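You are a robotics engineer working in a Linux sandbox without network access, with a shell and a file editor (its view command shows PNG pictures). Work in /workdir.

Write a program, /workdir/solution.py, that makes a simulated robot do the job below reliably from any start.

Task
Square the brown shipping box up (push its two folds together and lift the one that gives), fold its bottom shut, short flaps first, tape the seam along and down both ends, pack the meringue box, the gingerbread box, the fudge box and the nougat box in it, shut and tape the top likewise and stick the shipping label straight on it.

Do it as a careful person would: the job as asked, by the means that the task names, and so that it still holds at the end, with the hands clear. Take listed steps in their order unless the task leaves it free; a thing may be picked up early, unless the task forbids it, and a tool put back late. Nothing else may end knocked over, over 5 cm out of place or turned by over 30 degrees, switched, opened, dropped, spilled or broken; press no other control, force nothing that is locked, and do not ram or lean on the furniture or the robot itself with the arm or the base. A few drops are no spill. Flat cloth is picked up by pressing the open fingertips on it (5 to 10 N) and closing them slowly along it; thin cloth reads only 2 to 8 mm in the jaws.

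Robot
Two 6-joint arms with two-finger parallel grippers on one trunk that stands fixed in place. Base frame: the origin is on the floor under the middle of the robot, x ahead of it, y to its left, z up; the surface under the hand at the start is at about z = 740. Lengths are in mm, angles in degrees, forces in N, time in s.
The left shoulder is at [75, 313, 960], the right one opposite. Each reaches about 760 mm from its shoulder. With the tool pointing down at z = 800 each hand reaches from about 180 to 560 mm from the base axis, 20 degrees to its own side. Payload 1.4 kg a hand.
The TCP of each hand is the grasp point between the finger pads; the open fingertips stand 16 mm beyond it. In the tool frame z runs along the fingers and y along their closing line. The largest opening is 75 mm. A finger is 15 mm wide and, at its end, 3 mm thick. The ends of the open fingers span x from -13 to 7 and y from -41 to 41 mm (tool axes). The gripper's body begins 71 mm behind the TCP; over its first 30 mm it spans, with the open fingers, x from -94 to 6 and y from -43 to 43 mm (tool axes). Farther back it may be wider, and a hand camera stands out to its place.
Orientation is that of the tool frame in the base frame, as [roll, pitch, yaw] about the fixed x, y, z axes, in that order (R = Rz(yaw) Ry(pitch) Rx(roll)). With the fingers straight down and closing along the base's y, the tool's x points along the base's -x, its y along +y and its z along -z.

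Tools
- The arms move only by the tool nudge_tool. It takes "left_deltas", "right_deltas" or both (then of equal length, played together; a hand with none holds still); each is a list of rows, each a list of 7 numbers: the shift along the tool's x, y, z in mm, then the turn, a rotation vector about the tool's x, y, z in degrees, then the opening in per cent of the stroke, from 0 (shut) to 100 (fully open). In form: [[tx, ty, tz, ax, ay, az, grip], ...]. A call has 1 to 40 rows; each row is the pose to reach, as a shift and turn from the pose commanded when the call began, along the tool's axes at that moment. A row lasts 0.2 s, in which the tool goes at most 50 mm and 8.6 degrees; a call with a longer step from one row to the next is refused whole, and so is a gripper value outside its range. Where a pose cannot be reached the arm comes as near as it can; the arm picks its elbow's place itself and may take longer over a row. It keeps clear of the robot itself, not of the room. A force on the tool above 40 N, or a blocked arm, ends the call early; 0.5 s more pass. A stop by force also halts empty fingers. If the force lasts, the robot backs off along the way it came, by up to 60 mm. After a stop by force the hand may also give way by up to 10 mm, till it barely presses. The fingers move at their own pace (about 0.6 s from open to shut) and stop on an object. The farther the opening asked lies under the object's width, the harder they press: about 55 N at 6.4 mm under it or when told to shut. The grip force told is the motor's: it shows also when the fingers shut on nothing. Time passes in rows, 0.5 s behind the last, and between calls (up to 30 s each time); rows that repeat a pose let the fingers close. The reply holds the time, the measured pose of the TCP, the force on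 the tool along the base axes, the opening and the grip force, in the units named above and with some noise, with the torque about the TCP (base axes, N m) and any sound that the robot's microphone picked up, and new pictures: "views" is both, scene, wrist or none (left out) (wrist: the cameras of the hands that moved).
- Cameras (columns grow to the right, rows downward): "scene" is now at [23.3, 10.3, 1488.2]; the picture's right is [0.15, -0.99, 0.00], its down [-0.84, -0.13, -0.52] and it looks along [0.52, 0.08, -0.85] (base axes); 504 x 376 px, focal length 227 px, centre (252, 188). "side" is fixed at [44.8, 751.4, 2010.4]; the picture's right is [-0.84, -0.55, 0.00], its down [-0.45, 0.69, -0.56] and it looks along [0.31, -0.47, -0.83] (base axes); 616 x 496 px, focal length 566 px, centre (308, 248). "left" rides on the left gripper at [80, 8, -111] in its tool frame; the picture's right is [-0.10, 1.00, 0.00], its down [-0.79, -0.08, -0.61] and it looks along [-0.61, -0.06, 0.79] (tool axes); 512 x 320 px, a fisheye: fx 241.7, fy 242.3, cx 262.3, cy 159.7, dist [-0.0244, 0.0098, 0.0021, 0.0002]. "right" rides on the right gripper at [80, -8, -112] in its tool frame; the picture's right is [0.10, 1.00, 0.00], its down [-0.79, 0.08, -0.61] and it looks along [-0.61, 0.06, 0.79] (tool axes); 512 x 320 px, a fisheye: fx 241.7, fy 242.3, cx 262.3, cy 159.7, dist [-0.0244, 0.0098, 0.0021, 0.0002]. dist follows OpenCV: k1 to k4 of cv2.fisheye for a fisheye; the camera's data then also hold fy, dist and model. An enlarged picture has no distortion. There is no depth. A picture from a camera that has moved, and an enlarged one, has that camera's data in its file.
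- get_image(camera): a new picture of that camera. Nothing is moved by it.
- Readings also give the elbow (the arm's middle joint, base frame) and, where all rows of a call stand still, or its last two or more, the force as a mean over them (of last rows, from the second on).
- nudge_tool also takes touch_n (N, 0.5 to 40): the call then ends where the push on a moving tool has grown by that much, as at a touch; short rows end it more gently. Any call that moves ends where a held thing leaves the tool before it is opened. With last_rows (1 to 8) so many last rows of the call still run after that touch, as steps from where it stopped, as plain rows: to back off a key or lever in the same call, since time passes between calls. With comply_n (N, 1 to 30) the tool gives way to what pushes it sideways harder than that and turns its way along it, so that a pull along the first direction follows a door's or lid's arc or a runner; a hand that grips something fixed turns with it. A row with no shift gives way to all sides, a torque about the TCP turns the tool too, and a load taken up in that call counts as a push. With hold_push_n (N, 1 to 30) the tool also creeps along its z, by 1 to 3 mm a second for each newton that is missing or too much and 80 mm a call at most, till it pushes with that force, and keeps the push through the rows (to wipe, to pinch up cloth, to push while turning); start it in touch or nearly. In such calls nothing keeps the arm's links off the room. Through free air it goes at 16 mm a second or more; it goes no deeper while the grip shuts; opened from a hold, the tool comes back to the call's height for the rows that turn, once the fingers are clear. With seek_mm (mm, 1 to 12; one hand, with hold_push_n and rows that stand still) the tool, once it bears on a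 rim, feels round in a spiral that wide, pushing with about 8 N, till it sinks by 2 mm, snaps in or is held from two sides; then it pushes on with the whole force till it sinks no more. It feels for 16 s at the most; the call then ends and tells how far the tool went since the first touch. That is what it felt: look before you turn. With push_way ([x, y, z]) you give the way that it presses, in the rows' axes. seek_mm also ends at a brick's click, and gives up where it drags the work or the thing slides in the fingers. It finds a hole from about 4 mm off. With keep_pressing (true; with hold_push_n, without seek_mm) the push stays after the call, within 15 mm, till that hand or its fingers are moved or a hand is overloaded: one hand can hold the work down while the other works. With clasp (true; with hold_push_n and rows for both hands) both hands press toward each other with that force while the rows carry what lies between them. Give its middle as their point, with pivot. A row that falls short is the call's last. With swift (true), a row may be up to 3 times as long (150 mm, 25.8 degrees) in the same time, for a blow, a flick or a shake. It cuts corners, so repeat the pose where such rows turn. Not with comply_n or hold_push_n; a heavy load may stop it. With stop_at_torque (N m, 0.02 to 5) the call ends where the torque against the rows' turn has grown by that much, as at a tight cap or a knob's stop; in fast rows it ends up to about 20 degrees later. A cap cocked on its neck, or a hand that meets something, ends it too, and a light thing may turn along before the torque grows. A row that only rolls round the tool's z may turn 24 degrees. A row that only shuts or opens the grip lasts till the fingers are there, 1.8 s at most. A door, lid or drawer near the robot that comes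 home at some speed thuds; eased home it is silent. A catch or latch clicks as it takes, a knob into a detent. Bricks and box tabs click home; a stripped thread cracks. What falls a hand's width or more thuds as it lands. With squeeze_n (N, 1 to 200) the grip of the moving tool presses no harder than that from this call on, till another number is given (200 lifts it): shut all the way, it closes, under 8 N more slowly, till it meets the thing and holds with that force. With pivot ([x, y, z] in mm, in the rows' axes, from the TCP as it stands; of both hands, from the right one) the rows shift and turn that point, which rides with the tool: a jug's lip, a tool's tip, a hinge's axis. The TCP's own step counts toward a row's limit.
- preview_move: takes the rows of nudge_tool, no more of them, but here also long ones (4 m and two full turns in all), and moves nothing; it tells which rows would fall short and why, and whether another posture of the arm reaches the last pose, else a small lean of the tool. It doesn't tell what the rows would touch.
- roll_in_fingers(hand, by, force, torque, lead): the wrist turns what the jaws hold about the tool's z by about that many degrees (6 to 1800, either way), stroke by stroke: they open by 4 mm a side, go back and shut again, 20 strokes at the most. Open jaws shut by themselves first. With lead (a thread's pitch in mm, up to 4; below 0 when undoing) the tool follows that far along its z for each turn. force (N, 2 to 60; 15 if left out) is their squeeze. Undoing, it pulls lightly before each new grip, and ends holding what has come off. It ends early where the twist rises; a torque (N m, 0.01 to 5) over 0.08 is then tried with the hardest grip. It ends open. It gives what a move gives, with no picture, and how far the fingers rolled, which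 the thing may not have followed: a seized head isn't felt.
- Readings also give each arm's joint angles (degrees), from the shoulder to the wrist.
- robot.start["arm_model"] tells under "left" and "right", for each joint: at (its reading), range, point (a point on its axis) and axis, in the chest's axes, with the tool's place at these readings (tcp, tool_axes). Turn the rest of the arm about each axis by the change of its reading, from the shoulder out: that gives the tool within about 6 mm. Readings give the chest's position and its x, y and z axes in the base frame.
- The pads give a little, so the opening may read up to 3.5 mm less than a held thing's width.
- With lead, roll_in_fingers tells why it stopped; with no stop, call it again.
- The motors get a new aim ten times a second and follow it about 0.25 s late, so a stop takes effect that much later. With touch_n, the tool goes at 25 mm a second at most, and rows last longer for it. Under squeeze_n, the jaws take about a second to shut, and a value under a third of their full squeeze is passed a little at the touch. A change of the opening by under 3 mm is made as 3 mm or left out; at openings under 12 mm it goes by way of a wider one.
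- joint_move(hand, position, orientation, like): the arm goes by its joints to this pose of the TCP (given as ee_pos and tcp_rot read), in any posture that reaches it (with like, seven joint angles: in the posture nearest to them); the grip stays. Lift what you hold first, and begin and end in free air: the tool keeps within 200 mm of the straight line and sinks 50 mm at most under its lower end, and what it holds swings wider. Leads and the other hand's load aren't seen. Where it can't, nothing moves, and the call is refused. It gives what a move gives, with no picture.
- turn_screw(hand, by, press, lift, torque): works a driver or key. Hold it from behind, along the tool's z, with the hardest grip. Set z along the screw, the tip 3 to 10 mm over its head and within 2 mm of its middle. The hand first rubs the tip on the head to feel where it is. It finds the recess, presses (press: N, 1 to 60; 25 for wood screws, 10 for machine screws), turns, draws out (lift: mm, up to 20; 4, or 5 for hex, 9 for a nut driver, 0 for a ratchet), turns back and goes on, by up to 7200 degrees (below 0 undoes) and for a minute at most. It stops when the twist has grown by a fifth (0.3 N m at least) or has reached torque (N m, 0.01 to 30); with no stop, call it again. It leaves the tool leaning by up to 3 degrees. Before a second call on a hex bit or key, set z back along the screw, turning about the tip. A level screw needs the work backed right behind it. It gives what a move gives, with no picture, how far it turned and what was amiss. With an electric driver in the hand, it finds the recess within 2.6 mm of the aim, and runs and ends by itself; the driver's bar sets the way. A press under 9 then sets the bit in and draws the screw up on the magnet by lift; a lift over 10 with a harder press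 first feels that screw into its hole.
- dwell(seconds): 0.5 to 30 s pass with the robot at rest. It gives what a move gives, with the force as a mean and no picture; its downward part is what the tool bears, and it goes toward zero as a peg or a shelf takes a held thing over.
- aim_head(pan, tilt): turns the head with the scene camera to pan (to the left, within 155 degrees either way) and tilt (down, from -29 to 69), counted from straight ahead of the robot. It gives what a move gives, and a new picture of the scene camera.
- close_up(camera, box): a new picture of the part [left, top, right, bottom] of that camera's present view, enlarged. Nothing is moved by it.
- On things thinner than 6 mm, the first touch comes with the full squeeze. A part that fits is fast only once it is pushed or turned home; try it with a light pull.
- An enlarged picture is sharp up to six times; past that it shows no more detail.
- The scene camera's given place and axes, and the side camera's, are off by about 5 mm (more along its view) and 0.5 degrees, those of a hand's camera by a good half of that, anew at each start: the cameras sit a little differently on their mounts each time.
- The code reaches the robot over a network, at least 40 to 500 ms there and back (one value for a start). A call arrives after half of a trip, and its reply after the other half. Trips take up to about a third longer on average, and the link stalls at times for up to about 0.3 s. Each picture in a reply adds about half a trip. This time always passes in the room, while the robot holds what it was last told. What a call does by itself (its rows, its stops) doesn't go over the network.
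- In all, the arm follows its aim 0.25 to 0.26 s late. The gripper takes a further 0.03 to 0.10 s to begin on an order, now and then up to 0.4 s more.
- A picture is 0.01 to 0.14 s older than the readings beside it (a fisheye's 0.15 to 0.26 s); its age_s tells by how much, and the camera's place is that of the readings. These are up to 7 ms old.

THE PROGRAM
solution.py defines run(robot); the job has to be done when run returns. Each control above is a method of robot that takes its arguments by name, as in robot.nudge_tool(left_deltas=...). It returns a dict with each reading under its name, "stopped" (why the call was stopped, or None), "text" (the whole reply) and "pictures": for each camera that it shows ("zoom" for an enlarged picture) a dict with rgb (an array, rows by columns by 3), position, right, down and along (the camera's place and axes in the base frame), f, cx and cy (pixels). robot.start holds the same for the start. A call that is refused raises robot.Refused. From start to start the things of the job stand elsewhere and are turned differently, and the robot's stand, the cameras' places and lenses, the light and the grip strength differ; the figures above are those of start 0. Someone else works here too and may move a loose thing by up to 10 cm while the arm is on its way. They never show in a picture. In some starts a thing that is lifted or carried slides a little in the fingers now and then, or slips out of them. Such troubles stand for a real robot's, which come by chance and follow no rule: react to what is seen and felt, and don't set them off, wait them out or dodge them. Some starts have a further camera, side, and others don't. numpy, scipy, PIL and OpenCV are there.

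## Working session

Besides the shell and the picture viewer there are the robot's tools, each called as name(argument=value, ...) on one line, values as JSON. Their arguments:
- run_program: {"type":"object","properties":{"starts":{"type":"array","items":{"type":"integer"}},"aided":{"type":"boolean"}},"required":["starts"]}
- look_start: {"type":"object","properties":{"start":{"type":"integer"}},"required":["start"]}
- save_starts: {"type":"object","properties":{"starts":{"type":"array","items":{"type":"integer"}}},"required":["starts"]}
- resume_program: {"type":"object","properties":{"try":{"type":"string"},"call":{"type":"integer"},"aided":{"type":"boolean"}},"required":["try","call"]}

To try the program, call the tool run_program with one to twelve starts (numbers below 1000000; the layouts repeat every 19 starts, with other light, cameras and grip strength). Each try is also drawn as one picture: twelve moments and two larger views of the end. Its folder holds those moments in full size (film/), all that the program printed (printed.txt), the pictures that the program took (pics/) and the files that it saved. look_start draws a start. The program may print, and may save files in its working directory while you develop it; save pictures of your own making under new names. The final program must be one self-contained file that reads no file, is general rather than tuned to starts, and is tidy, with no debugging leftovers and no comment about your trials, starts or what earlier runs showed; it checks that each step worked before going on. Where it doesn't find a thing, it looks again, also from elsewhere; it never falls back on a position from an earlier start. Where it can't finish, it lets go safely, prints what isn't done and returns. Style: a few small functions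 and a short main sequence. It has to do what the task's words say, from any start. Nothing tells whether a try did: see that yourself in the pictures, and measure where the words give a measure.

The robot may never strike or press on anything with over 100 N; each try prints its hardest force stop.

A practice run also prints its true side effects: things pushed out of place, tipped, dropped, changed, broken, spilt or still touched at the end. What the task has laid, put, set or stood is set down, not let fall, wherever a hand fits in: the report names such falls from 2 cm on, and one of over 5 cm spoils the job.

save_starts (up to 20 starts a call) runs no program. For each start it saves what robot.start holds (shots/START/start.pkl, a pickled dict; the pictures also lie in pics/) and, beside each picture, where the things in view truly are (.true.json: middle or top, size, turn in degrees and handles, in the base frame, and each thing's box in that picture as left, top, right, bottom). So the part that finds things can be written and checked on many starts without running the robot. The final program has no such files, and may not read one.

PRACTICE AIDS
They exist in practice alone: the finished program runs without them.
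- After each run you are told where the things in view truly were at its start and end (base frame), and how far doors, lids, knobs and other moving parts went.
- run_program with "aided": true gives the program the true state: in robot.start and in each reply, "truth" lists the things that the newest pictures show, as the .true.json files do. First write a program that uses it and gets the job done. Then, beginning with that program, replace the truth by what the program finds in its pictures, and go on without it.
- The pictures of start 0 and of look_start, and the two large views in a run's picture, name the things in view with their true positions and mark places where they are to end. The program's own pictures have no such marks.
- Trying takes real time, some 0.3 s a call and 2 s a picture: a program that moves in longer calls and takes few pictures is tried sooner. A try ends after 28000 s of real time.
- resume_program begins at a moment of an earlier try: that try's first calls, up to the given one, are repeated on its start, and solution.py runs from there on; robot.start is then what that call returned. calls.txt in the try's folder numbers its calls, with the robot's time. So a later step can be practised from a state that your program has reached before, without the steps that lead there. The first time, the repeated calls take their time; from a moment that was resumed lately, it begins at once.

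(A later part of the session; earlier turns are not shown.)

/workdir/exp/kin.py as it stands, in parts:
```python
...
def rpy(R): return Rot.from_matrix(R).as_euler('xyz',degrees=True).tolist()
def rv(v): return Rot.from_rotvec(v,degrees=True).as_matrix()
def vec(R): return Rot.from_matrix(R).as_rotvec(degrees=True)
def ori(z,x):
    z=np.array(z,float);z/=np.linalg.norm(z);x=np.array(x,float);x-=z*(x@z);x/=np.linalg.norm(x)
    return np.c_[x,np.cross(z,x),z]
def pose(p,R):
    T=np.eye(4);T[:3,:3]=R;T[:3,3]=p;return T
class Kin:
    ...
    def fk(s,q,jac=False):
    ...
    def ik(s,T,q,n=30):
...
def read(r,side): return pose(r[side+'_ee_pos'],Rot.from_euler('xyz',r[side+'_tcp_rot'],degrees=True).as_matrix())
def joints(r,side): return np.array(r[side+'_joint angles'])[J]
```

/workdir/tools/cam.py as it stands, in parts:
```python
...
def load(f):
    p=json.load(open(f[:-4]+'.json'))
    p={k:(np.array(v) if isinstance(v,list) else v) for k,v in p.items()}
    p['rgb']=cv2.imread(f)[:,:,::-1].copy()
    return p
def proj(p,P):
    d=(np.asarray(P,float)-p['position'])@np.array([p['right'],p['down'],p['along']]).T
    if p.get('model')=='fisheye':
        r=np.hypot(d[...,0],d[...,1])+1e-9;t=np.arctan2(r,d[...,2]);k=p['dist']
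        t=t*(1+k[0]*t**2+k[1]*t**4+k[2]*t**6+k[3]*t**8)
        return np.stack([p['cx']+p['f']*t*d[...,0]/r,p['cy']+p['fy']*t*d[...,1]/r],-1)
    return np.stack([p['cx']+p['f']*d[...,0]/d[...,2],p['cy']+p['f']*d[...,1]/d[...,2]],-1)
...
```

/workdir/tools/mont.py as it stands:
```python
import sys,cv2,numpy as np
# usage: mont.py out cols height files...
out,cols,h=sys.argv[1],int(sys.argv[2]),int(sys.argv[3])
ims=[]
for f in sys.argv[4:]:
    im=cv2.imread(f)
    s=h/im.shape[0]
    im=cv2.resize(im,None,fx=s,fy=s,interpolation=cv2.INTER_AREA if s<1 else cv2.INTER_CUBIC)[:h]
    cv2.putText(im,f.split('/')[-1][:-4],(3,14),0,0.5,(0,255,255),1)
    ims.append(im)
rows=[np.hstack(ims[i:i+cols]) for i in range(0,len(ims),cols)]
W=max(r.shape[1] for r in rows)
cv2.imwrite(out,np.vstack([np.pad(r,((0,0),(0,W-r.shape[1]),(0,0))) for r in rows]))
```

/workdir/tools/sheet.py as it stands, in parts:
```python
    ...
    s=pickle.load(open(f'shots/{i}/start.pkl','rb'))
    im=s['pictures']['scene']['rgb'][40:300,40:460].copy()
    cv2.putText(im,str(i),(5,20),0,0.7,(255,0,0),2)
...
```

run_program(starts=[1])

```text
start 1: the program crashed; ended at 46 s after 25 calls; force stops 0; side effects: none; picture: runs/005_start1/film.png
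truly, at the start (base frame, mm): meringue box middle [409.0, 337.0, 761.0], turned -169.0 degrees; brown shipping box inside top [433.0, 180.0, 823.0], turned -90.0 degrees; gingerbread box middle [401.0, 509.0, 757.0], turned -46.0 degrees; fudge box middle [491.0, -370.0, 755.0], turned 93.0 degrees; nougat box middle [379.0, -408.0, 754.0], turned 130.0 degrees; shipping label middle [583.0, 400.0, 815.0], turned -90.0 degrees; short toadstool stem middle [448.0, -570.0, 777.0], turned -90.0 degrees; tall toadstool stem middle [498.0, -620.0, 788.0], turned -90.0 degrees; chocolate fir middle [548.0, -570.0, 795.0], turned -90.0 degrees; red tape gun middle [486.0, -204.0, 769.0], turned -2.0 degrees; short toadstool stem middle [448.0, -670.0, 777.0], turned -90.0 degrees; chocolate fir middle [548.0, -620.0, 795.0], turned -90.0 degrees; cake pillar middle [598.0, -570.0, 801.0], turned -90.0 degrees; drying block middle [523.0, -645.0, 754.0], turned -90.0 degrees; chocolate fir middle [548.0, -670.0, 795.0], turned -90.0 degrees; cake pillar middle [598.0, -620.0, 801.0], turned -90.0 degrees
truly, at the end (base frame, mm): meringue box middle [409.0, 337.0, 761.0], turned -169.0 degrees; brown shipping box inside top [433.0, 180.0, 823.0], turned -90.0 degrees; gingerbread box middle [401.0, 509.0, 757.0], turned -46.0 degrees; fudge box middle [491.0, -370.0, 755.0], turned 93.0 degrees; nougat box middle [379.0, -408.0, 754.0], turned 130.0 degrees; shipping label middle [583.0, 400.0, 815.0], turned -90.0 degrees; red tape gun middle [486.0, -204.0, 769.0], turned -2.0 degrees; short toadstool stem middle [448.0, -570.0, 777.0], turned -90.0 degrees; chocolate fir middle [548.0, -570.0, 795.0], turned -90.0 degrees; brown shipping box right wall middle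 [478.0, -10.0, 745.0], turned to 2.0 degrees (shut 90.0, open 0.0); cake pillar middle [598.0, -570.0, 801.0], turned -90.0 degrees; brown shipping box right bottom flap middle [391.0, -10.0, 745.0], turned to -0.0 degrees (shut 90.0, open 0.0); brown shipping box right top flap middle [565.0, -10.0, 745.0], turned to -0.0 degrees (shut 90.0, open 0.0); brown shipping box back wall middle [478.0, 20.0, 751.0], turned to 178.0 degrees (shut 90.0, open 0.0); brown shipping box back bottom flap middle [387.0, 20.0, 751.0], turned to 0.0 degrees (shut 90.0, open 0.0); tall toadstool stem middle [498.0, -620.0, 788.0], turned -90.0 degrees
truly, parts that move: brown shipping box right bottom flap turns from 90 (shut) to 0 (open) degrees: -0 at the start, -0 to -0 on the way, -0 at the end; brown shipping box right wall turns from 90 (shut) to 0 (open) degrees: 2 at the start, 2 to 2 on the way, 2 at the end; brown shipping box back bottom flap turns from 90 (shut) to 0 (open) degrees: 0 at the start, 0 to 0 on the way, 0 at the end; brown shipping box back wall turns from 90 (shut) to 0 (open) degrees: 178 at the start, 178 to 178 on the way, 178 at the end; brown shipping box right top flap turns from 90 (shut) to 0 (open) degrees: -0 at the start, -0 to -0 on the way, -0 at the end; brown shipping box back top flap turns from 90 (shut) to 0 (open) degrees: 0 at the start, 0 to 0 on the way, 0 at the end
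.2 -0.2] None
cmd [12.4 30.9 84.6 79.6 95.  12.4] err [0.4 1.  1.1 0.7 0.9 1. ] fk-read [ 0.2 -0.   0. ] F [-1.2  0.7 -2.6] None
cmd [11.4 29.9 83.6 78.6 94.  11.4] err [0.3 1.2 1.3 0.7 1.  0.8] fk-read [ 0.4  0.  -0.2] F [-0.2  1.4 -2.5] None
cmd [10.4 28.9 82.6 77.6 93.  10.4] err [0.4 1.5 1.  0.9 1.1 0.9] fk-read [ 0. -0.  0.] F [-0.7  0.9 -3. ] None
cmd [ 9.4 27.9 81.6 76.6 92.   9.4] err [0.3 1.2 1.2 0.8 1.1 1.1] fk-read [-0.3 -0.2  0. ] F [-0.5  1.5 -2.5] None
cmd [ 8.4 26.9 80.6 75.6 91.   8.4] err [0.4 1.6 0.7 1.1 1.1 0.9] fk-read [0.2 0.1 0.5] F [ 0.8  2.1 -3.7] None
cmd [ 7.4 25.9 79.6 74.6 90.   7.4] err [0.5 1.1 1.4 0.8 1.2 1. ] fk-read [ 0.  -0.1 -0.1] F [ 0.   0.7 -2.8] None
cmd [ 6.4 24.9 78.6 73.6 89.   6.4] err [0.5 1.2 1.4 0.7 1.1 0.9] fk-read [-0.1  0.1  0.3] F [ 0.2  2.  -3.9] None
cmd [ 5.4 23.9 77.6 72.6 88.   5.4] err [0.4 1.3 1.3 0.8 1.2 1. ] fk-read [ 0.3 -0.5  0.1] F [-0.3  1.7 -2.7] None
cmd [ 4.4 22.9 76.6 71.6 87.   4.4] err [0.4 1.3 1.1 0.9 1.  1. ] fk-read [-0.1 -0.4 -0.1] F [-1.   1.8 -3.6] None
cmd [-0.6 17.9 71.6 66.6 82.  -0.6] err [0.1 0.5 0.8 1.1 1.5 1.4] fk-read [ 0.1 -0.3  0.2] F [-0.6  0.9 -2.2] None
cmd [-0.6 17.9 71.6 66.6 82.  -0.6] err [0.1 0.5 0.8 0.9 0.7 0.8] fk-read [-0.1 -0.1 -0. ] F [-0.6  1.3 -2.5] None
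cmd [-0.6 17.9 71.6 66.6 82.  -0.6] err [0.1 0.5 0.8 0.9 0.7 0.8] fk-read [-0.1  0.  -0.1] F [-0.7  1.  -1.7] None
cmd [ 9.4 27.9 81.6 76.6 92.   9.4] err [-0.2 -1.3 -0.1 -1.3 -1.2 -1.4] fk-read [ 0.3 -0.3 -0.1] F [0.6 0.4 1.6] None
cmd [-0.6 17.9 71.6 66.6 82.  -0.6] err [0.4 1.2 0.6 1.4 1.5 1.2] fk-read [-0.4  0.1 -0.1] F [ 0.5  0.7 -2.4] None
cmd [ 9.4 27.9 81.6 76.6 92.   9.4] err [-0.5 -1.  -0.9 -0.7 -1.1 -1.3] fk-read [-0.4  0.3 -0.4] F [-0.4 -1.2  2.4] None
cmd [-0.6 17.9 71.6 66.6 82.  -0.6] err [0.4 1.2 1.2 1.  1.1 1.3] fk-read [-0.2 -0.2  0.3] F [-1.2  2.  -4.3] None
[0.4 1.1 0.8 0.9 0.9 0.9]
Traceback (most recent call last):
  File "solution.py", line 63, in run
    r=robot.joint_move(hand=side,position=T1[:3,3].tolist(),orientation=rpy(T1[:3,:3]))
Refused: it found no way there; nothing moved
```

```bash
cd /workdir; d=$(ls -d runs/*/ | tail -1); head -28 $d/printed.txt | cut -c1-400
```

```text
cmd [ 7.4 25.9 79.6 74.6 90.   7.4] err [ 0.3 -1.1  1.3 -1.  -0.3 -1. ] fk-read [ 0.2 -0.2  0.1] F [-9.1 -1.1 -2.9] None
cmd [12.4 30.9 84.6 79.6 95.  12.4] err [-0.1 -0.9 -0.4 -1.3 -1.4 -1.2] fk-read [-0.  -0.1 -0.2] F [ 0.6 -0.8  1.8] None
cmd [13.4 31.9 85.6 80.6 96.  13.4] err [-0.5 -1.3 -0.8 -1.  -1.  -1.1] fk-read [-0.2 -0.1 -0. ] F [ 0.8 -0.5  2.4] None
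cmd [14.4 32.9 86.6 81.6 97.  14.4] err [-0.4 -1.  -0.9 -1.  -1.1 -0.9] fk-read [ 0.1  0.  -0.1] F [0.3 0.5 2.1] None
cmd [14.4 32.9 86.6 81.6 97.  14.4] err [-0.4 -1.  -0.6 -0.7 -0.8 -0.7] fk-read [-0.1 -0.3  0.1] F [ 1.4 -1.3  1.4] None
cmd [13.4 31.9 85.6 80.6 96.  13.4] err [0.3 0.  0.3 0.2 0.1 0.2] fk-read [ 0.2 -0.3  0.3] F [-2.3  0.2 -0.2] None
cmd [12.4 30.9 84.6 79.6 95.  12.4] err [0.4 1.  1.1 0.7 0.9 1. ] fk-read [ 0.2 -0.   0. ] F [-1.2  0.7 -2.6] None
cmd [11.4 29.9 83.6 78.6 94.  11.4] err [0.3 1.2 1.3 0.7 1.  0.8] fk-read [ 0.4  0.  -0.2] F [-0.2  1.4 -2.5] None
cmd [10.4 28.9 82.6 77.6 93.  10.4] err [0.4 1.5 1.  0.9 1.1 0.9] fk-read [ 0. -0.  0.] F [-0.7  0.9 -3. ] None
cmd [ 9.4 27.9 81.6 76.6 92.   9.4] err [0.3 1.2 1.2 0.8 1.1 1.1] fk-read [-0.3 -0.2  0. ] F [-0.5  1.5 -2.5] None
cmd [ 8.4 26.9 80.6 75.6 91.   8.4] err [0.4 1.6 0.7 1.1 1.1 0.9] fk-read [0.2 0.1 0.5] F [ 0.8  2.1 -3.7] None
cmd [ 7.4 25.9 79.6 74.6 90.   7.4] err [0.5 1.1 1.4 0.8 1.2 1. ] fk-read [ 0.  -0.1 -0.1] F [ 0.   0.7 -2.8] None
cmd [ 6.4 24.9 78.6 73.6 89.   6.4] err [0.5 1.2 1.4 0.7 1.1 0.9] fk-read [-0.1  0.1  0.3] F [ 0.2  2.  -3.9] None
cmd [ 5.4 23.9 77.6 72.6 88.   5.4] err [0.4 1.3 1.3 0.8 1.2 1. ] fk-read [ 0.3 -0.5  0.1] F [-0.3  1.7 -2.7] None
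cmd [ 4.4 22.9 76.6 71.6 87.   4.4] err [0.4 1.3 1.1 0.9 1.  1. ] fk-read [-0.1 -0.4 -0.1] F [-1.   1.8 -3.6] None
cmd [-0.6 17.9 71.6 66.6 82.  -0.6] err [0.1 0.5 0.8 1.1 1.5 1.4] fk-read [ 0.1 -0.3  0.2] F [-0.6  0.9 -2.2] None
cmd [-0.6 17.9 71.6 66.6 82.  -0.6] err [0.1 0.5 0.8 0.9 0.7 0.8] fk-read [-0.1 -0.1 -0. ] F [-0.6  1.3 -2.5] None
cmd [-0.6 17.9 71.6 66.6 82.  -0.6] err [0.1 0.5 0.8 0.9 0.7 0.8] fk-read [-0.1  0.  -0.1] F [-0.7  1.  -1.7] None
cmd [ 9.4 27.9 81.6 76.6 92.   9.4] err [-0.2 -1.3 -0.1 -1.3 -1.2 -1.4] fk-read [ 0.3 -0.3 -0.1] F [0.6 0.4 1.6] None
cmd [-0.6 17.9 71.6 66.6 82.  -0.6] err [0.4 1.2 0.6 1.4 1.5 1.2] fk-read [-0.4  0.1 -0.1] F [ 0.5  0.7 -2.4] None
cmd [ 9.4 27.9 81.6 76.6 92.   9.4] err [-0.5 -1.  -0.9 -0.7 -1.1 -1.3] fk-read [-0.4  0.3 -0.4] F [-0.4 -1.2  2.4] None
cmd [-0.6 17.9 71.6 66.6 82.  -0.6] err [0.4 1.2 1.2 1.  1.1 1.3] fk-read [-0.2 -0.2  0.3] F [-1.2  2.  -4.3] None
[0.4 1.1 0.8 0.9 0.9 0.9]
Traceback (most recent call last):
```

```bash
cd /workdir; cat > exp/mot.py <<'E'
LOG=open('log.txt','w')
def log(*a): print(*a,file=LOG,flush=True)
LAG=np.array([0.4,1.1,1.0,1.0,1.1,1.1])
DOWN=ori([0,0,-1],[-1,0,0])
def between(A,B,t):
    return pose(A[:3,3]+(B[:3,3]-A[:3,3])*t,rv(vec(B[:3,:3]@A[:3,:3].T)*t)@A[:3,:3])
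class Arm:
    def __init__(s,start,side):
        s.side=side;s.K=Kin(start,side);s.q=joints(start,side);s.cmd=s.q.copy();s.des=s.q.copy();s.c=np.zeros(6);s.bias=np.zeros(6);s.grip=100
class Rig:
    def __init__(s,robot):
        s.r=robot;s.last=robot.start;s.data=[]
        s.arm={h:Arm(robot.start,h) for h in('left','right')}
    def note(s,r):
        if 'left_ee_pos' in r:
            s.last=r
            for h,a in s.arm.items(): a.q=joints(r,h)
            s.data.append({h:(a.q.copy(),a.cmd.copy(),r[h+'_force'],r[h+'_wrist_torque']) for h,a in s.arm.items()})
        return r
    def T(s,h): return s.arm[h].K.fk(s.arm[h].q)
    def D(s,h): return s.arm[h].K.fk(s.arm[h].des)
    def play(s,qs,grips={},**k):
        n=max(len(v) for v in qs.values());r=None
        for i in range(0,n,40):
            args={}
            for h,Q in qs.items():
                a=s.arm[h];Ti=np.linalg.inv(a.K.fk(a.cmd));rows=[]
                a.grip=grips.get(h,a.grip)
                for q in Q[i:i+40]:
                    D=Ti@a.K.fk(q);rows.append([*map(float,D[:3,3]),*map(float,vec(D[:3,:3])),a.grip]);a.cmd=q
                args[h+'_deltas']=rows
            r=s.note(s.r.nudge_tool(**args,**k))
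            if r['stopped']: log('STOP',r['stopped']);break
        return r
    def move(s,paths,v=30,w=6,grips={},**k):
        paths={h:[s.D(h)]+(list(P) if isinstance(P,list) else [P]) for h,P in paths.items()}
        m=max(len(P) for P in paths.values());qs={h:[] for h in paths}
        for i in range(1,m):
            n=max(int(np.ceil(max(np.linalg.norm(P[i][:3,3]-P[i-1][:3,3])/v,np.linalg.norm(vec(P[i][:3,:3]@P[i-1][:3,:3].T))/w,1e-3))) for P in paths.values())
            for h,P in paths.items():
                a=s.arm[h]
                for t in range(1,n+1):
                    q,e=a.K.ik(between(P[i-1],P[i],t/n),a.des)
                    if e>2: log('UNREACH',h,i,t,round(e),q)
                    a.c=np.clip(a.c+2*(q-a.des),-LAG,LAG);a.des=q
                    qs[h].append(np.clip(q+a.c+a.bias,a.K.lim[:,0],a.K.lim[:,1]))
        return s.play(qs,grips,**k)
    def settle(s,hs,tol=1.5,n=4):
        for i in range(n):
            qs={}
            for h in hs:
                a=s.arm[h];e=a.des-a.q;T=s.T(h);D=s.D(h)
                if np.linalg.norm(T[:3,3]-D[:3,3])<tol and np.abs(e).max()<0.7: continue
                c=np.where(np.abs(e)>0.15,LAG*np.sign(e),a.c)
                same=c*a.c>0
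                q=a.cmd+np.where(np.abs(e)>0.15,e+np.where(same,0,0.8*(c-a.c)),0);a.c=c
                a.bias=q-a.des-a.c
                qs[h]=[np.clip(q,a.K.lim[:,0],a.K.lim[:,1])]
            if not qs: break
            s.play(qs)
        for h in hs: log('settled',h,i,s.T(h)[:3,3]-s.D(h)[:3,3],s.arm[h].q-s.arm[h].des,'bias',s.arm[h].bias)
    def grip(s,grips,n=3,**k): return s.play({h:[s.arm[h].cmd]*n for h in grips},grips,**k)
    def sync(s,h,T=None):
        a=s.arm[h];T=s.T(h) if T is None else T
        s.note(s.r.joint_move(hand=h,position=T[:3,3].tolist(),orientation=rpy(T[:3,:3])))
        a.cmd=a.K.ik(T,a.q)[0];a.des=a.cmd.copy();a.c*=0;a.bias*=0
    def zoom(s,cam,P,w):
        p=s.r.start['pictures'][cam];d=np.array(P,float)-p['position']
        u=np.array([p['cx'],p['cy']])+p['f']*np.array([d@p['right'],d@p['down']])/(d@p['along'])
        H,W=p['rgb'].shape[:2];w=int(w*p['f']/(d@p['along']));h=int(w*H/W);w=min(w,W//2);h=min(h,H//2)
        u=np.clip(u,[w,h],[W-w,H-h]).astype(int)
        return s.r.close_up(camera=cam,box=[int(u[0]-w),int(u[1]-h),int(u[0]+w),int(u[1]+h)])
def hand(p,az,pitch=90,roll=0):
    a,b=np.radians([az,pitch]);z=[np.cos(a)*np.cos(b),np.sin(a)*np.cos(b),-np.sin(b)]
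    x=[-np.cos(a)*np.sin(b),-np.sin(a)*np.sin(b),-np.cos(b)]
    return pose(p,ori(z,x)@rv([0,0,roll]))
def things(r): return {t['name'].replace('brown shipping box','').strip():t for t in r.get('truth',[])}
E
cat > exp/e2.py <<'E'
def run(robot):
    g=Rig(robot);out=[]
    for h in('left','right'): g.sync(h)
    for L,R in ((hand([400,150,860],0),hand([400,-150,860],0)),(hand([480,120,900],-30,60),hand([480,-120,900],30,60)),(hand([480,120,900],-60,0,180),hand([480,-120,900],60,0,-90)),):
        if R[2,2]==0 or abs(R[2,2])<0.1: L=hand([480,120,900],-60,0,90)
        g.move({'left':L,'right':R});g.settle(['left','right'])
        for h in('left','right'):
            for cam in('scene','side'):
                p=g.zoom(cam,g.T(h)[:3,3]-40*g.T(h)[:3,2],130)['pictures']['zoom'];out.append((p,g.T(h)))
    pickle.dump((out,g.data),open('out.pkl','wb'))
E
cat exp/kin.py exp/mot.py exp/e2.py > solution.py
cat > tools/ov.py <<'E'
import sys,pickle,glob;sys.path.insert(0,'tools')
from cam import *
out,_=pickle.load(open(sorted(glob.glob('runs/*/'))[-1]+'out.pkl','rb'))
ims=[]
for p,T in out:
    im=p['rgb'][:,:,::-1].copy()
    for y in(-39,39):
        P=np.array([[-13,y,16],[7,y,16],[6,y,-71],[-94,y,-71]])@T[:3,:3].T+T[:3,3]
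        cv2.polylines(im,[np.round(proj(p,P)).astype(np.int32)],True,(0,255,0),1)
    ims.append(cv2.resize(im,(420,int(420*im.shape[0]/im.shape[1])))[:310])
cv2.imwrite('view/a.png',np.vstack([np.hstack(ims[i:i+4]) for i in range(0,len(ims),4)]))
E
```

```text
(no output)
```

run_program(starts=[1])

```text
start 1: the program crashed; ended at 20 s after 19 calls; force stops 0; side effects: none; picture: runs/006_start1/film.png
truly, at the start (base frame, mm): meringue box middle [409.0, 337.0, 761.0], turned -169.0 degrees; brown shipping box inside top [433.0, 180.0, 823.0], turned -90.0 degrees; gingerbread box middle [401.0, 509.0, 757.0], turned -46.0 degrees; fudge box middle [491.0, -370.0, 755.0], turned 93.0 degrees; nougat box middle [379.0, -408.0, 754.0], turned 130.0 degrees; shipping label middle [583.0, 400.0, 815.0], turned -90.0 degrees; short toadstool stem middle [448.0, -570.0, 777.0], turned -90.0 degrees; tall toadstool stem middle [498.0, -620.0, 788.0], turned -90.0 degrees; chocolate fir middle [548.0, -570.0, 795.0], turned -90.0 degrees; red tape gun middle [486.0, -204.0, 769.0], turned -2.0 degrees; short toadstool stem middle [448.0, -670.0, 777.0], turned -90.0 degrees; chocolate fir middle [548.0, -620.0, 795.0], turned -90.0 degrees; cake pillar middle [598.0, -570.0, 801.0], turned -90.0 degrees; drying block middle [523.0, -645.0, 754.0], turned -90.0 degrees; chocolate fir middle [548.0, -670.0, 795.0], turned -90.0 degrees; cake pillar middle [598.0, -620.0, 801.0], turned -90.0 degrees
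truly, at the end (base frame, mm): meringue box middle [409.0, 337.0, 761.0], turned -169.0 degrees; brown shipping box inside top [433.0, 180.0, 823.0], turned -90.0 degrees; gingerbread box middle [401.0, 509.0, 757.0], turned -46.0 degrees; fudge box middle [491.0, -370.0, 755.0], turned 93.0 degrees; nougat box middle [379.0, -408.0, 754.0], turned 130.0 degrees; shipping label middle [583.0, 400.0, 815.0], turned -90.0 degrees; red tape gun middle [486.0, -204.0, 769.0], turned -2.0 degrees; brown shipping box left wall middle [478.0, 210.0, 748.0], turned to 2.0 degrees (shut 90.0, open 0.0); brown shipping box back wall middle [478.0, 20.0, 751.0], turned to 178.0 degrees (shut 90.0, open 0.0); brown shipping box front top flap middle [569.0, 180.0, 742.0], turned to 0.0 degrees (shut 90.0, open 0.0); brown shipping box front bottom flap middle [387.0, 180.0, 742.0], turned to 0.0 degrees (shut 90.0, open 0.0); brown shipping box left top flap middle [566.0, 210.0, 748.0], turned to 0.0 degrees (shut 90.0, open 0.0); brown shipping box right wall middle [478.0, -10.0, 745.0], turned to 2.0 degrees (shut 90.0, open 0.0); brown shipping box left bottom flap middle [391.0, 210.0, 748.0], turned to 0.0 degrees (shut 90.0, open 0.0); brown shipping box back top flap middle [569.0, 20.0, 751.0], turned to 0.0 degrees (shut 90.0, open 0.0); brown shipping box back bottom flap middle [387.0, 20.0, 751.0], turned to 0.0 degrees (shut 90.0, open 0.0)
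truly, parts that move: brown shipping box front bottom flap turns from 90 (shut) to 0 (open) degrees: 0 at the start, 0 to 0 on the way, 0 at the end; brown shipping box left bottom flap turns from 90 (shut) to 0 (open) degrees: 0 at the start, 0 to 0 on the way, 0 at the end; brown shipping box left wall turns from 90 (shut) to 0 (open) degrees: 2 at the start, 2 to 2 on the way, 2 at the end; brown shipping box back bottom flap turns from 90 (shut) to 0 (open) degrees: 0 at the start, 0 to 0 on the way, 0 at the end; brown shipping box right bottom flap turns from 90 (shut) to 0 (open) degrees: -0 at the start, -0 to -0 on the way, -0 at the end; brown shipping box back wall turns from 90 (shut) to 0 (open) degrees: 178 at the start, 178 to 178 on the way, 178 at the end; brown shipping box right wall turns from 90 (shut) to 0 (open) degrees: 2 at the start, 2 to 2 on the way, 2 at the end; brown shipping box left top flap turns from 90 (shut) to 0 (open) degrees: 0 at the start, 0 to 0 on the way, 0 at the end
Traceback (most recent call last):
  File "solution.py", line 122, in run
    g.move({'left':L,'right':R});g.settle(['left','right'])
    ~~~~~~^^^^^^^^^^^^^^^^^^^^^^
  File "solution.py", line 86, in move
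    return s.play(qs,grips,**k)
           ~~~~~~^^^^^^^^^^^^^^
  File "solution.py", line 71, in play
    r=s.note(s.r.nudge_tool(**args,**k))
             ~~~~~~~~~~~~~~^^^^^^^^^^^^
Refused: row 1 steps farther than a row can; nothing moved
```

```bash
cd /workdir; d=$(ls -d runs/*/ | tail -1); cat $d/log.txt | cut -c1-200; python3 tools/ov.py
```

```text
settled left 2 [0.6 0.9 0.4] [-0.1  0.1 -0.3  0.3  0.1 -0. ] bias [-0.   0.3 -0.6  0.3  0.2  0.3]
settled right 2 [-1.2 -0.1 -0.1] [ 0.1  0.2 -0.3  0.5 -0.  -0. ] bias [-0.   0.   0.   0.  -0.3  0.1]
settled left 3 [-0.3  0.1  1.8] [-0.  -0.1 -0.3  0.5 -0.1  0.1] bias [-0.  -1.1 -0.2  0.   0.1  0.4]
settled right 3 [-0.8  0.7  1.8] [-0.1 -0.2 -0.1  0.3 -0.4  0.2] bias [-0.  -0.4 -0.4  0.4 -0.2 -0. ]
UNREACH left 1 18 9 [ 14.3  37.3 147.  -88.   51.1 -83.2]
UNREACH left 1 19 25 [ 12.6  40.5 145.8 -88.   46.  -86.7]
UNREACH left 1 20 37 [ 11.   43.5 144.4 -88.   41.  -90. ]
UNREACH right 1 18 9 [ 14.3  37.3 147.  -88.   51.1 -83.2]
UNREACH right 1 19 25 [ 12.7  40.5 145.8 -88.   46.1 -86.7]
UNREACH right 1 20 37 [ 11.   43.5 144.4 -88.   41.  -90. ]Traceback (most recent call last):
  File "/workdir/tools/ov.py", line 3, in <module>
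    out,_=pickle.load(open(sorted(glob.glob('runs/*/'))[-1]+'out.pkl','rb'))
                      ~~~~^^^^^^^^^^^^^^^^^^^^^^^^^^^^^^^^^^^^^^^^^^^^^^^^^
FileNotFoundError: [Errno 2] No such file or directory: 'runs/006_start1/out.pkl'
```

View /workdir/view/a.png

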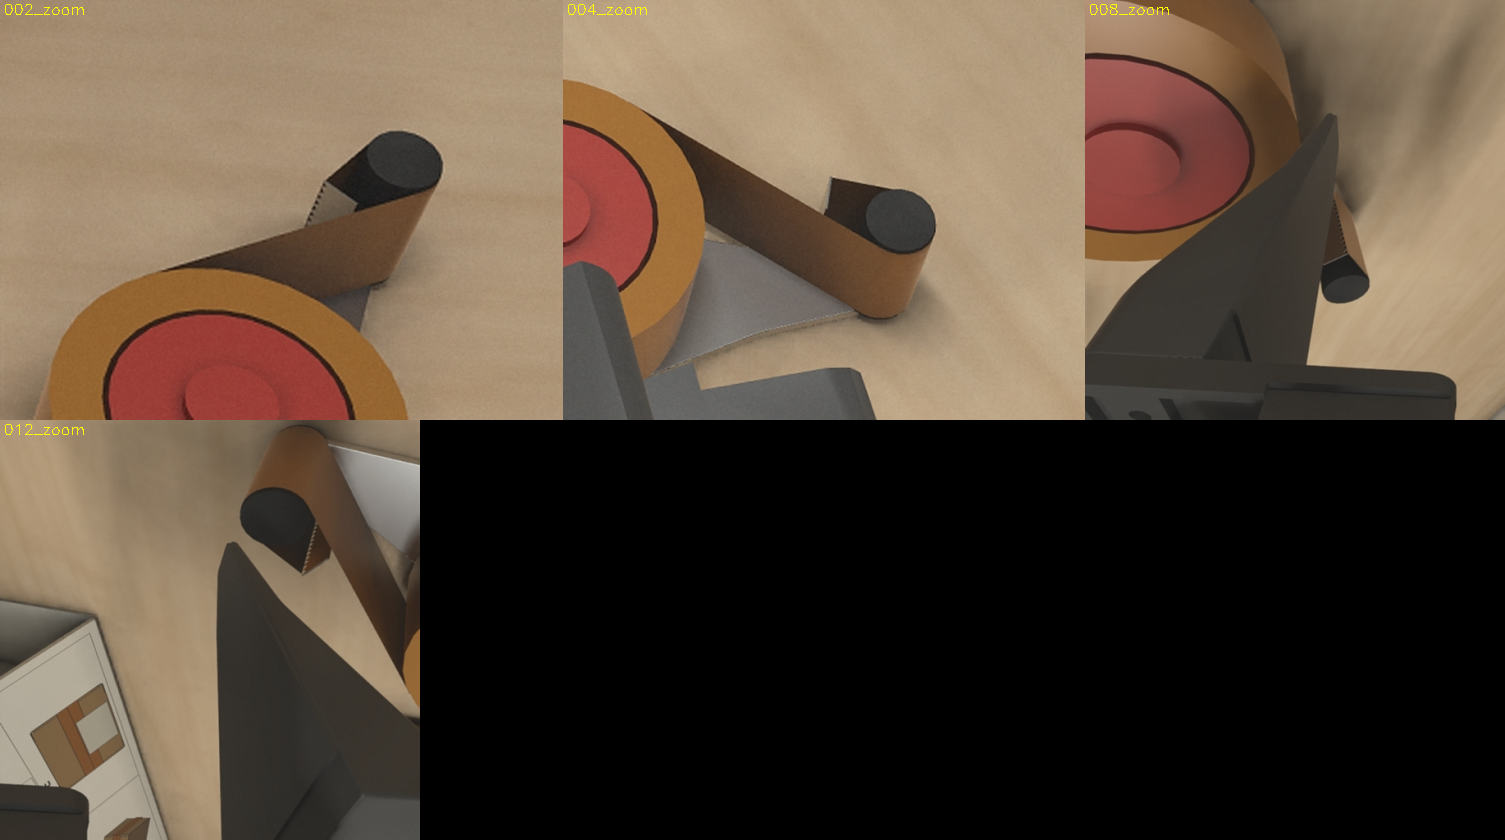

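```bash
cd /workdir; rm view/*.png; python3 - <<'E'
s=open('exp/mot.py').read()
s=s.replace("""        n=max(len(v) for v in qs.values());r=None
""","""        old=qs;qs={h:[] for h in old};prev={h:s.arm[h].cmd for h in old}
        for i in range(len(next(iter(old.values())))):
            Ds=[np.linalg.inv(s.arm[h].K.fk(prev[h]))@s.arm[h].K.fk(old[h][i]) for h in old]
            m=int(max(max(np.linalg.norm(D[:3,3])/47,np.linalg.norm(vec(D[:3,:3]))/8) for D in Ds))+1
            for h in old:
                qs[h]+=[prev[h]+(old[h][i]-prev[h])*(t+1)/m for t in range(m)];prev[h]=old[h][i]
        n=max(len(v) for v in qs.values());r=None
""")
open('exp/mot.py','w').write(s)
E
cat > tools/dev.py <<'E'
import sys,glob,os;sys.path.insert(0,'/workdir/tools')
from cam import *
_c=os.getcwd();os.chdir('/tmp')
exec(open('/workdir/exp/kin.py').read());exec(open('/workdir/exp/mot.py').read())
os.chdir(_c)
S=pickle.load(open('/workdir/shots/1/start.pkl','rb'))
KK={h:Kin(S,h) for h in('left','right')}
def solve(h,T,seeds=([0,30,90,60,90,0],[0,30,120,-40,90,0],[30,50,70,0,90,0])):
    best=min((KK[h].ik(T,np.array(q,float),60) for q in seeds),key=lambda x:x[1])
    return best
E
python3 - <<'E'
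exec(open('/workdir/tools/dev.py').read())
fs=sorted(glob.glob('runs/006_start1/pics/*zoom.png'))
Ts=[hand([400,150,860],0),hand([400,-150,860],0),hand([480,120,900],-30,60),hand([480,-120,900],30,60)]
ims=[]
for i,f in enumerate(fs):
    p=load(f);T=Ts[i//2];im=p['rgb'][:,:,::-1].copy()
    for y in(-39,39):
        P=np.array([[-13,y,16],[7,y,16],[6,y,-71],[-94,y,-71]])@T[:3,:3].T+T[:3,3]
        cv2.polylines(im,[np.round(proj(p,P)).astype(np.int32)],True,(0,255,0),1)
    ims.append(cv2.resize(im,(420,int(420*im.shape[0]/im.shape[1])))[:310])
cv2.imwrite('view/a.png',np.vstack([np.hstack(ims[i:i+4]) for i in range(0,len(ims),4)]))
# reach in the arm's plane
for pitch in(90,75,60,45,30,15,0):
    o=[]
    for z in(760,820,880,940,1000,1060,1120,1180):
        ok=[r for r in range(100,800,20) if solve('right',hand([60+r,-300,z],0,pitch))[1]<1]
        o.append(f'{z}:{min(ok)}-{max(ok)}' if ok else f'{z}:-')
    print(pitch,' '.join(o))
E
```

```text
90 760:100-480 820:100-480 880:100-460 940:100-420 1000:100-340 1060:- 1120:- 1180:-
75 760:120-540 820:100-540 880:100-520 940:100-500 1000:100-460 1060:140-380 1120:- 1180:-
60 760:200-600 820:100-600 880:100-580 940:100-560 1000:100-540 1060:100-500 1120:160-420 1180:-
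45 760:260-660 820:220-660 880:140-660 940:100-640 1000:100-600 1060:100-580 1120:100-520 1180:140-460
30 760:320-720 820:300-720 880:240-700 940:160-700 1000:120-680 1060:100-640 1120:100-600 1180:100-560
15 760:460-740 820:400-740 880:340-740 940:220-740 1000:200-720 1060:140-700 1120:100-680 1180:100-640
0 760:580-740 820:560-760 880:500-760 940:360-760 1000:240-760 1060:220-740 1120:160-720 1180:100-700
```

View /workdir/view/a.png

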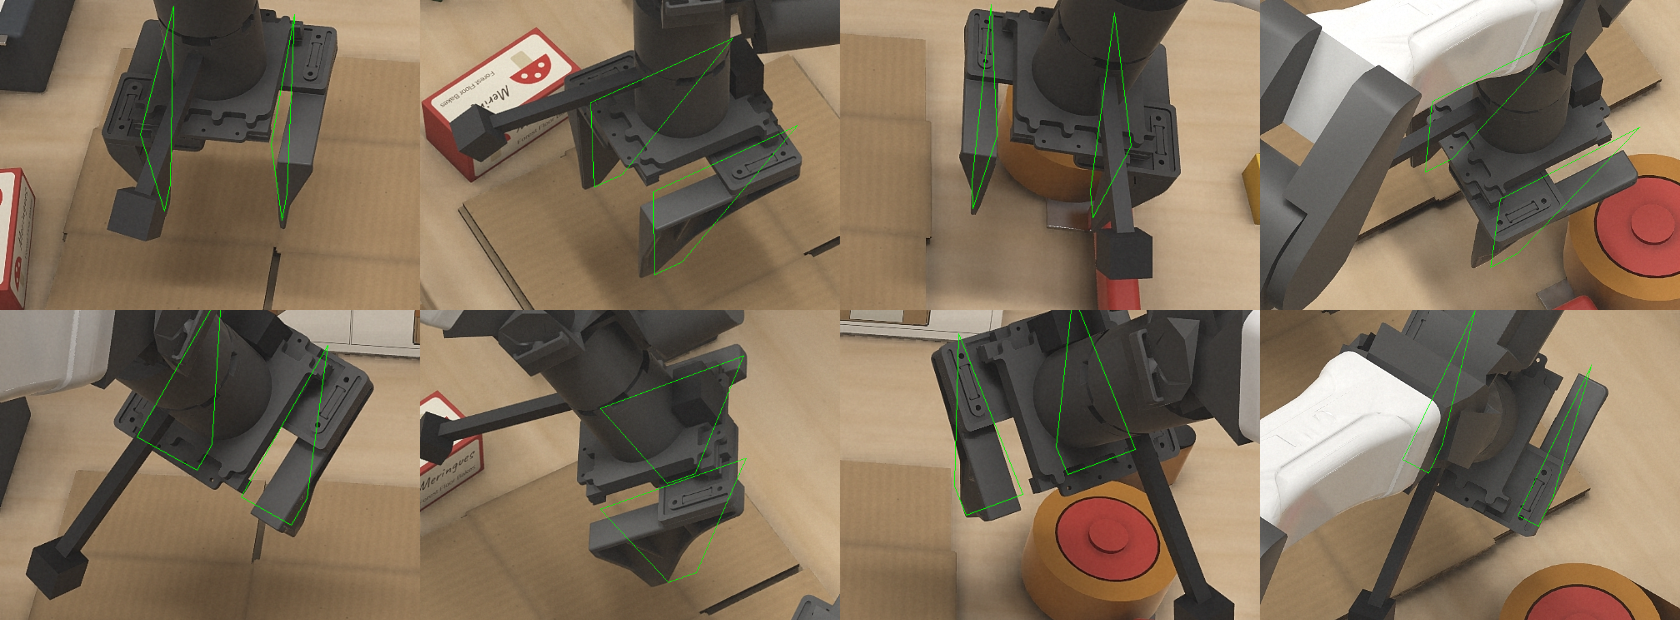

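```bash
cd /workdir; cat >> exp/mot.py <<'E'
def lean(p,az,tilt,pitch=90):
    T=hand(p,az,pitch);a=np.radians(az)
    T[:3,:3]=rv(np.array([np.cos(a),np.sin(a),0])*tilt)@T[:3,:3];T[:3,3]-=16*T[:3,2];return T
def tip(T): return T[:3,3]+16*T[:3,2]
def show(g,tag,cam='side'):
    r=g.r.get_image(camera=cam);t=things(r)
    log(tag,'|',' '.join(f"{''.join(w[0] for w in k.split())}={v['now']:.0f}" for k,v in t.items() if 'now' in v),'| in',t.get('inside',{}).get('top'),t.get('inside',{}).get('yaw'),'| F',g.last['left_force'],g.last['right_force'],'tips',tip(g.T('left')),tip(g.T('right')))
    return t
def save(g,**k):
    pickle.dump((g.arm,k),open('state.pkl','wb'));pickle.dump(g.data,open('data.pkl','wb'))
def resume(robot,run):
    g=Rig.__new__(Rig);g.r=robot;g.data=[];g.arm,k=pickle.load(open(f'/workdir/runs/{run}/state.pkl','rb'));g.last=robot.start;g.note(robot.start)
    g.cams=pickle.load(open(f'/workdir/shots/{run.split("start")[1]}/start.pkl','rb'))['pictures']
    return g,k
E
sed -i "s/p=s.r.start\['pictures'\]\[cam\];d=/p=s.cams[cam];d=/; s/s.r=robot;s.last=robot.start;s.data=\[\]/s.r=robot;s.last=robot.start;s.data=[];s.cams=robot.start['pictures']/" exp/mot.py
cat > exp/e3.py <<'E'
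def run(robot):
    g=Rig(robot)
    for h in('left','right'): g.sync(h)
    X=485
    g.move({'left':lean([X,305,850],0,-25),'right':lean([X,-108,850],0,25)},grips={'left':0,'right':0})
    g.move({'left':lean([X,305,765],0,-25),'right':lean([X,-108,765],0,25)});g.settle(['left','right'])
    for z in range(760,728,-4):
        g.move({'left':lean([X,305,z],0,-25),'right':lean([X,-108,z],0,25)})
        log(z,tip(g.T('left')),tip(g.T('right')),g.last['left_force'],g.last['right_force'])
    zl,zr=tip(g.T('left'))[2]+1,tip(g.T('right'))[2]+1
    g.zoom('scene',[X,100,760],300)
    for d in (10,20,30):
        g.move({'left':lean([X,305-d,zl],0,-25),'right':lean([X,-108+d,zr],0,25)},v=5);show(g,d)
    for a in (5,10,20,30,45,60,75,90,105,120):
        R=148;s,c=np.sin(np.radians(a)),np.cos(np.radians(a))
        g.move({'left':lean([X,275+min(a,60)/6,zl],0,-25-min(a,45)/3),'right':lean([X,70-R*c-min(a,60)/10*s,zr+R*s*(1-min(a,90)/900)],0,25+min(a,60)/2)},v=8);show(g,a)
        if a in(20,60,90,120): g.zoom('scene',[X,100,800],300)
    g.move({'left':lean([X,330,zl+20],0,-40),'right':lean([X,0,900],0,50)},v=10);show(g,'free')
    robot.dwell(seconds=10);show(g,'free10')
    g.zoom('scene',[X,100,800],300)
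    save(g)
E
cat exp/kin.py exp/mot.py exp/e3.py > solution.py
```

```text
(no output)
```

run_program(starts=[1], aided=true)

```text
start 1: the program crashed; ended at 69 s after 52 calls; force stops 0; side effects: order label is still touched; picture: runs/007_start1/film.png
truly, at the start (base frame, mm): meringue box middle [409.0, 337.0, 761.0], turned -169.0 degrees; brown shipping box inside top [433.0, 180.0, 823.0], turned -90.0 degrees; gingerbread box middle [401.0, 509.0, 757.0], turned -46.0 degrees; fudge box middle [491.0, -370.0, 755.0], turned 93.0 degrees; nougat box middle [379.0, -408.0, 754.0], turned 130.0 degrees; shipping label middle [583.0, 400.0, 815.0], turned -90.0 degrees; short toadstool stem middle [448.0, -570.0, 777.0], turned -90.0 degrees; tall toadstool stem middle [498.0, -620.0, 788.0], turned -90.0 degrees; chocolate fir middle [548.0, -570.0, 795.0], turned -90.0 degrees; red tape gun middle [486.0, -204.0, 769.0], turned -2.0 degrees; short toadstool stem middle [448.0, -670.0, 777.0], turned -90.0 degrees; chocolate fir middle [548.0, -620.0, 795.0], turned -90.0 degrees; cake pillar middle [598.0, -570.0, 801.0], turned -90.0 degrees; drying block middle [523.0, -645.0, 754.0], turned -90.0 degrees; chocolate fir middle [548.0, -670.0, 795.0], turned -90.0 degrees; cake pillar middle [598.0, -620.0, 801.0], turned -90.0 degrees
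truly, at the end (base frame, mm): meringue box middle [409.0, 337.0, 761.0], turned -169.0 degrees; brown shipping box inside top [434.0, 180.0, 823.0], turned -91.0 degrees; gingerbread box middle [401.0, 509.0, 757.0], turned -46.0 degrees; fudge box middle [491.0, -370.0, 755.0], turned 93.0 degrees; nougat box middle [379.0, -408.0, 754.0], turned 130.0 degrees; shipping label middle [583.0, 400.0, 815.0], turned -90.0 degrees; label feeder middle [609.0, 400.0, 777.0], turned -90.0 degrees; brown shipping box left wall middle [479.0, 210.0, 748.0], turned to 2.0 degrees (shut 90.0, open 0.0); brown shipping box left top flap middle [567.0, 209.0, 748.0], turned to 0.0 degrees (shut 90.0, open 0.0); brown shipping box back wall middle [477.0, 20.0, 751.0], turned to 178.0 degrees (shut 90.0, open 0.0); brown shipping box right wall middle [477.0, -11.0, 745.0], turned to 2.0 degrees (shut 90.0, open 0.0); brown shipping box left bottom flap middle [392.0, 210.0, 748.0], turned to 0.0 degrees (shut 90.0, open 0.0); brown shipping box front top flap middle [570.0, 179.0, 742.0], turned to 0.0 degrees (shut 90.0, open 0.0); brown shipping box back bottom flap middle [386.0, 20.0, 751.0], turned to 0.0 degrees (shut 90.0, open 0.0); brown shipping box back top flap middle [569.0, 19.0, 751.0], turned to 0.0 degrees (shut 90.0, open 0.0); brown shipping box right bottom flap middle [390.0, -10.0, 745.0], turned to -0.0 degrees (shut 90.0, open 0.0)
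truly, parts that move: brown shipping box left wall turns from 90 (shut) to 0 (open) degrees: 2 at the start, 2 to 2 on the way, 2 at the end; brown shipping box right wall turns from 90 (shut) to 0 (open) degrees: 2 at the start, 2 to 2 on the way, 2 at the end; brown shipping box left top flap turns from 90 (shut) to 0 (open) degrees: 0 at the start, 0 to 0 on the way, 0 at the end; brown shipping box back wall turns from 90 (shut) to 0 (open) degrees: 178 at the start, 178 to 178 on the way, 178 at the end; brown shipping box right top flap turns from 90 (shut) to 0 (open) degrees: -0 at the start, -0 to -0 on the way, -0 at the end; brown shipping box left bottom flap turns from 90 (shut) to 0 (open) degrees: 0 at the start, 0 to 0 on the way, 0 at the end; brown shipping box right bottom flap turns from 90 (shut) to 0 (open) degrees: -0 at the start, -0 to -0 on the way, -0 at the end; brown shipping box front top flap turns from 90 (shut) to 0 (open) degrees: 0 at the start, 0 to 0 on the way, 0 at the end
Traceback (most recent call last):
  File "solution.py", line 157, in run
    save(g)
    ~~~~^^^
  File "solution.py", line 132, in save
    pickle.dump((g.arm,k),open('state.pkl','wb'));pickle.dump(g.data,open('data.pkl','wb'))
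    ~~~~~~~~~~~^^^^^^^^^^^^^^^^^^^^^^^^^^^^^^^^^^
_pickle.PicklingError: Can't pickle <class '<run_path>.Arm'>: import of module '<run_path>' failed
```

```bash
cd /workdir; d=$(ls -d runs/*/ | tail -1); cat $d/log.txt | cut -c1-250; python3 tools/mont.py view/a.png 3 340 $d/pics/*zoom.png
```

```text
settled left 3 [-3.4 -0.4  1.7] [-0.1 -0.2  0.2  0.8 -0.1  0.1] bias [-0.2  0.2  0.1 -4.  -0.2 -0.2]
settled right 3 [-0.6  0.9  0.3] [ 0.1  0.1 -0.2  0.3 -0.1 -0.1] bias [ 0.   0.3 -0.   0.1  0.  -0.2]
760 [481.  304.5 766.1] [ 485.  -106.9  764.9] [-6.0, -1.3, 6.6] [-1.8, -1.4, 1.5]
756 [481.5 304.5 766. ] [ 489.2 -105.8  761. ] [0.9, 1.3, 8.7] [-2.0, -1.2, 3.1]
752 [481.9 304.6 765.8] [ 488.2 -105.7  754.5] [-1.4, 0.5, 10.4] [0.6, 0.0, 3.7]
748 [481.5 304.5 765.1] [ 488.2 -105.6  751.7] [-6.6, -1.2, 11.8] [0.9, -1.6, 2.9]
744 [481.4 305.  764.9] [ 488.  -105.4  749.1] [0.9, 0.4, 12.8] [-0.7, -1.5, 4.3]
740 [482.  304.3 764.9] [ 487.7 -103.4  748.2] [-3.7, -0.5, 14.0] [-2.1, -1.6, 5.9]
736 [481.7 304.  764.4] [ 487.8 -101.4  746. ] [-4.6, -0.8, 15.9] [-0.9, -0.2, 6.4]
732 [482.1 303.9 764.2] [488.1 -99.3 744.5] [-3.2, 0.4, 16.2] [0.6, 0.6, 6.6]
10 | rw=2 lw=2 bw=178 rtf=-0 rbf=-0 ltf=0 lbf=0 btf=0 bbf=0 | in [433.0, 180.0, 823.0] -90.0 | F [4.9, 5.0, 2.6] [-4.5, -1.3, -1.7] tips [483.1 300.2 766.7] [483.9 -94.5 749.2]
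20 | rw=2 lw=2 bw=178 rbf=-0 rtf=-0 ltf=0 lbf=0 bbf=0 btf=0 | in [433.0, 180.0, 823.0] -90.0 | F [6.7, 6.7, 2.5] [-7.7, -3.2, 0.8] tips [484.4 298.2 766.4] [478.8 -86.5 748.9]
30 | rw=2 lw=2 bw=178 rtf=-0 rbf=-0 ltf=0 btf=0 bbf=0 lbf=0 | in [433.0, 180.0, 823.0] -90.0 | F [7.4, 9.4, 2.0] [-11.3, -3.4, 2.1] tips [485.7 296.9 764.6] [480.4 -75.8 749.5]
5 | rw=2 lw=2 bw=178 ltf=0 rbf=-0 rtf=-0 bbf=0 lbf=0 ftf=0 | in [434.0, 180.0, 824.0] -91.0 | F [-6.6, -0.6, 1.6] [9.4, 3.6, -4.2] tips [497.  282.6 766.4] [476.6 -79.3 748.4]
10 | rw=2 lw=2 bw=178 ltf=0 rbf=-0 rtf=-0 ftf=0 lbf=0 bbf=0 | in [434.0, 180.0, 823.0] -91.0 | F [-12.3, -3.1, 1.7] [9.6, 3.4, -3.6] tips [500.5 281.8 763.1] [479.  -78.4 760.7]
20 | lw=2 rw=2 ltf=0 bw=178 rbf=-0 rtf=-0 ftf=0 lbf=0 bbf=0 | in [434.0, 180.0, 823.0] -91.0 | F [-11.4, -4.0, 2.5] [11.2, 2.6, -4.0] tips [499.7 281.6 763.4] [479.6 -71.6 784.3]
30 | lw=2 rw=2 ltf=0 bw=178 rbf=-0 rtf=-0 ftf=0 lbf=0 bbf=0 | in [434.0, 180.0, 823.0] -91.0 | F [-10.0, -3.8, 2.2] [11.8, 2.5, -1.7] tips [499.8 282.8 764.5] [477.6 -62.6 807. ]
45 | lw=2 ltf=0 rw=2 bw=178 ftf=0 lbf=0 rtf=-0 rbf=-0 btf=0 bbf=0 | in [434.0, 180.0, 823.0] -91.0 | F [-11.5, -5.5, 4.1] [12.9, 1.0, -2.2] tips [499.7 279.1 772.5] [482.5 -39.7 834.2]
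60 | lw=2 ltf=0 rw=2 bw=178 ftf=0 lbf=0 rbf=-0 rtf=-0 bbf=0 | in [434.0, 180.0, 823.0] -91.0 | F [-11.5, -7.4, 5.4] [12.3, 0.4, -2.5] tips [499.3 280.1 772.2] [481.6 -11.4 853.3]
75 | lw=2 ltf=0 bw=178 ftf=0 lbf=0 rw=2 bbf=0 btf=0 fbf=0 | in [434.0, 180.0, 823.0] -91.0 | F [-11.8, -6.8, 4.9] [-5.2, -2.3, -0.7] tips [499.6 280.7 772.8] [482.7  25.5 867.4]
90 | lw=2 ltf=0 ftf=0 lbf=0 bw=178 fbf=0 rw=2 bbf=0 btf=0 | in [434.0, 180.0, 823.0] -91.0 | F [-11.9, -5.0, 5.4] [-11.9, -5.1, 0.5] tips [499.9 280.5 772.5] [484.1  63.3 879.4]
105 | lw=2 ltf=0 ftf=0 lbf=0 bw=178 fbf=0 rw=2 bbf=0 btf=0 | in [434.0, 180.0, 823.0] -91.0 | F [-11.2, -6.8, 4.9] [-12.6, -7.4, 0.8] tips [499.9 281.3 772.5] [482.8 101.5 874.3]
120 | lw=2 ltf=0 ftf=0 lbf=0 fbf=0 bw=178 bbf=0 rw=2 btf=0 | in [434.0, 180.0, 823.0] -91.0 | F [-10.6, -5.7, 5.0] [-13.1, -9.4, 1.3] tips [499.6 281.  772.8] [482.3 138.1 861.2]
free | lw=2 ltf=0 bw=178 rw=2 lbf=0 ftf=0 bbf=0 btf=0 rbf=-0 | in [434.0, 180.0, 823.0] -91.0 | F [-13.3, -9.8, 1.8] [12.7, 4.3, -0.9] tips [498.5 324.  784.2] [483.9  -1.3 889.3]
free10 | lw=2 ltf=0 bw=178 rw=2 lbf=0 ftf=0 bbf=0 btf=0 rbf=-0 | in [434.0, 180.0, 823.0] -91.0 | F [-13.3, -9.8, 1.8] [12.7, 4.3, -0.9] tips [498.5 324.  784.2] [483.9  -1.3 889.3]
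```

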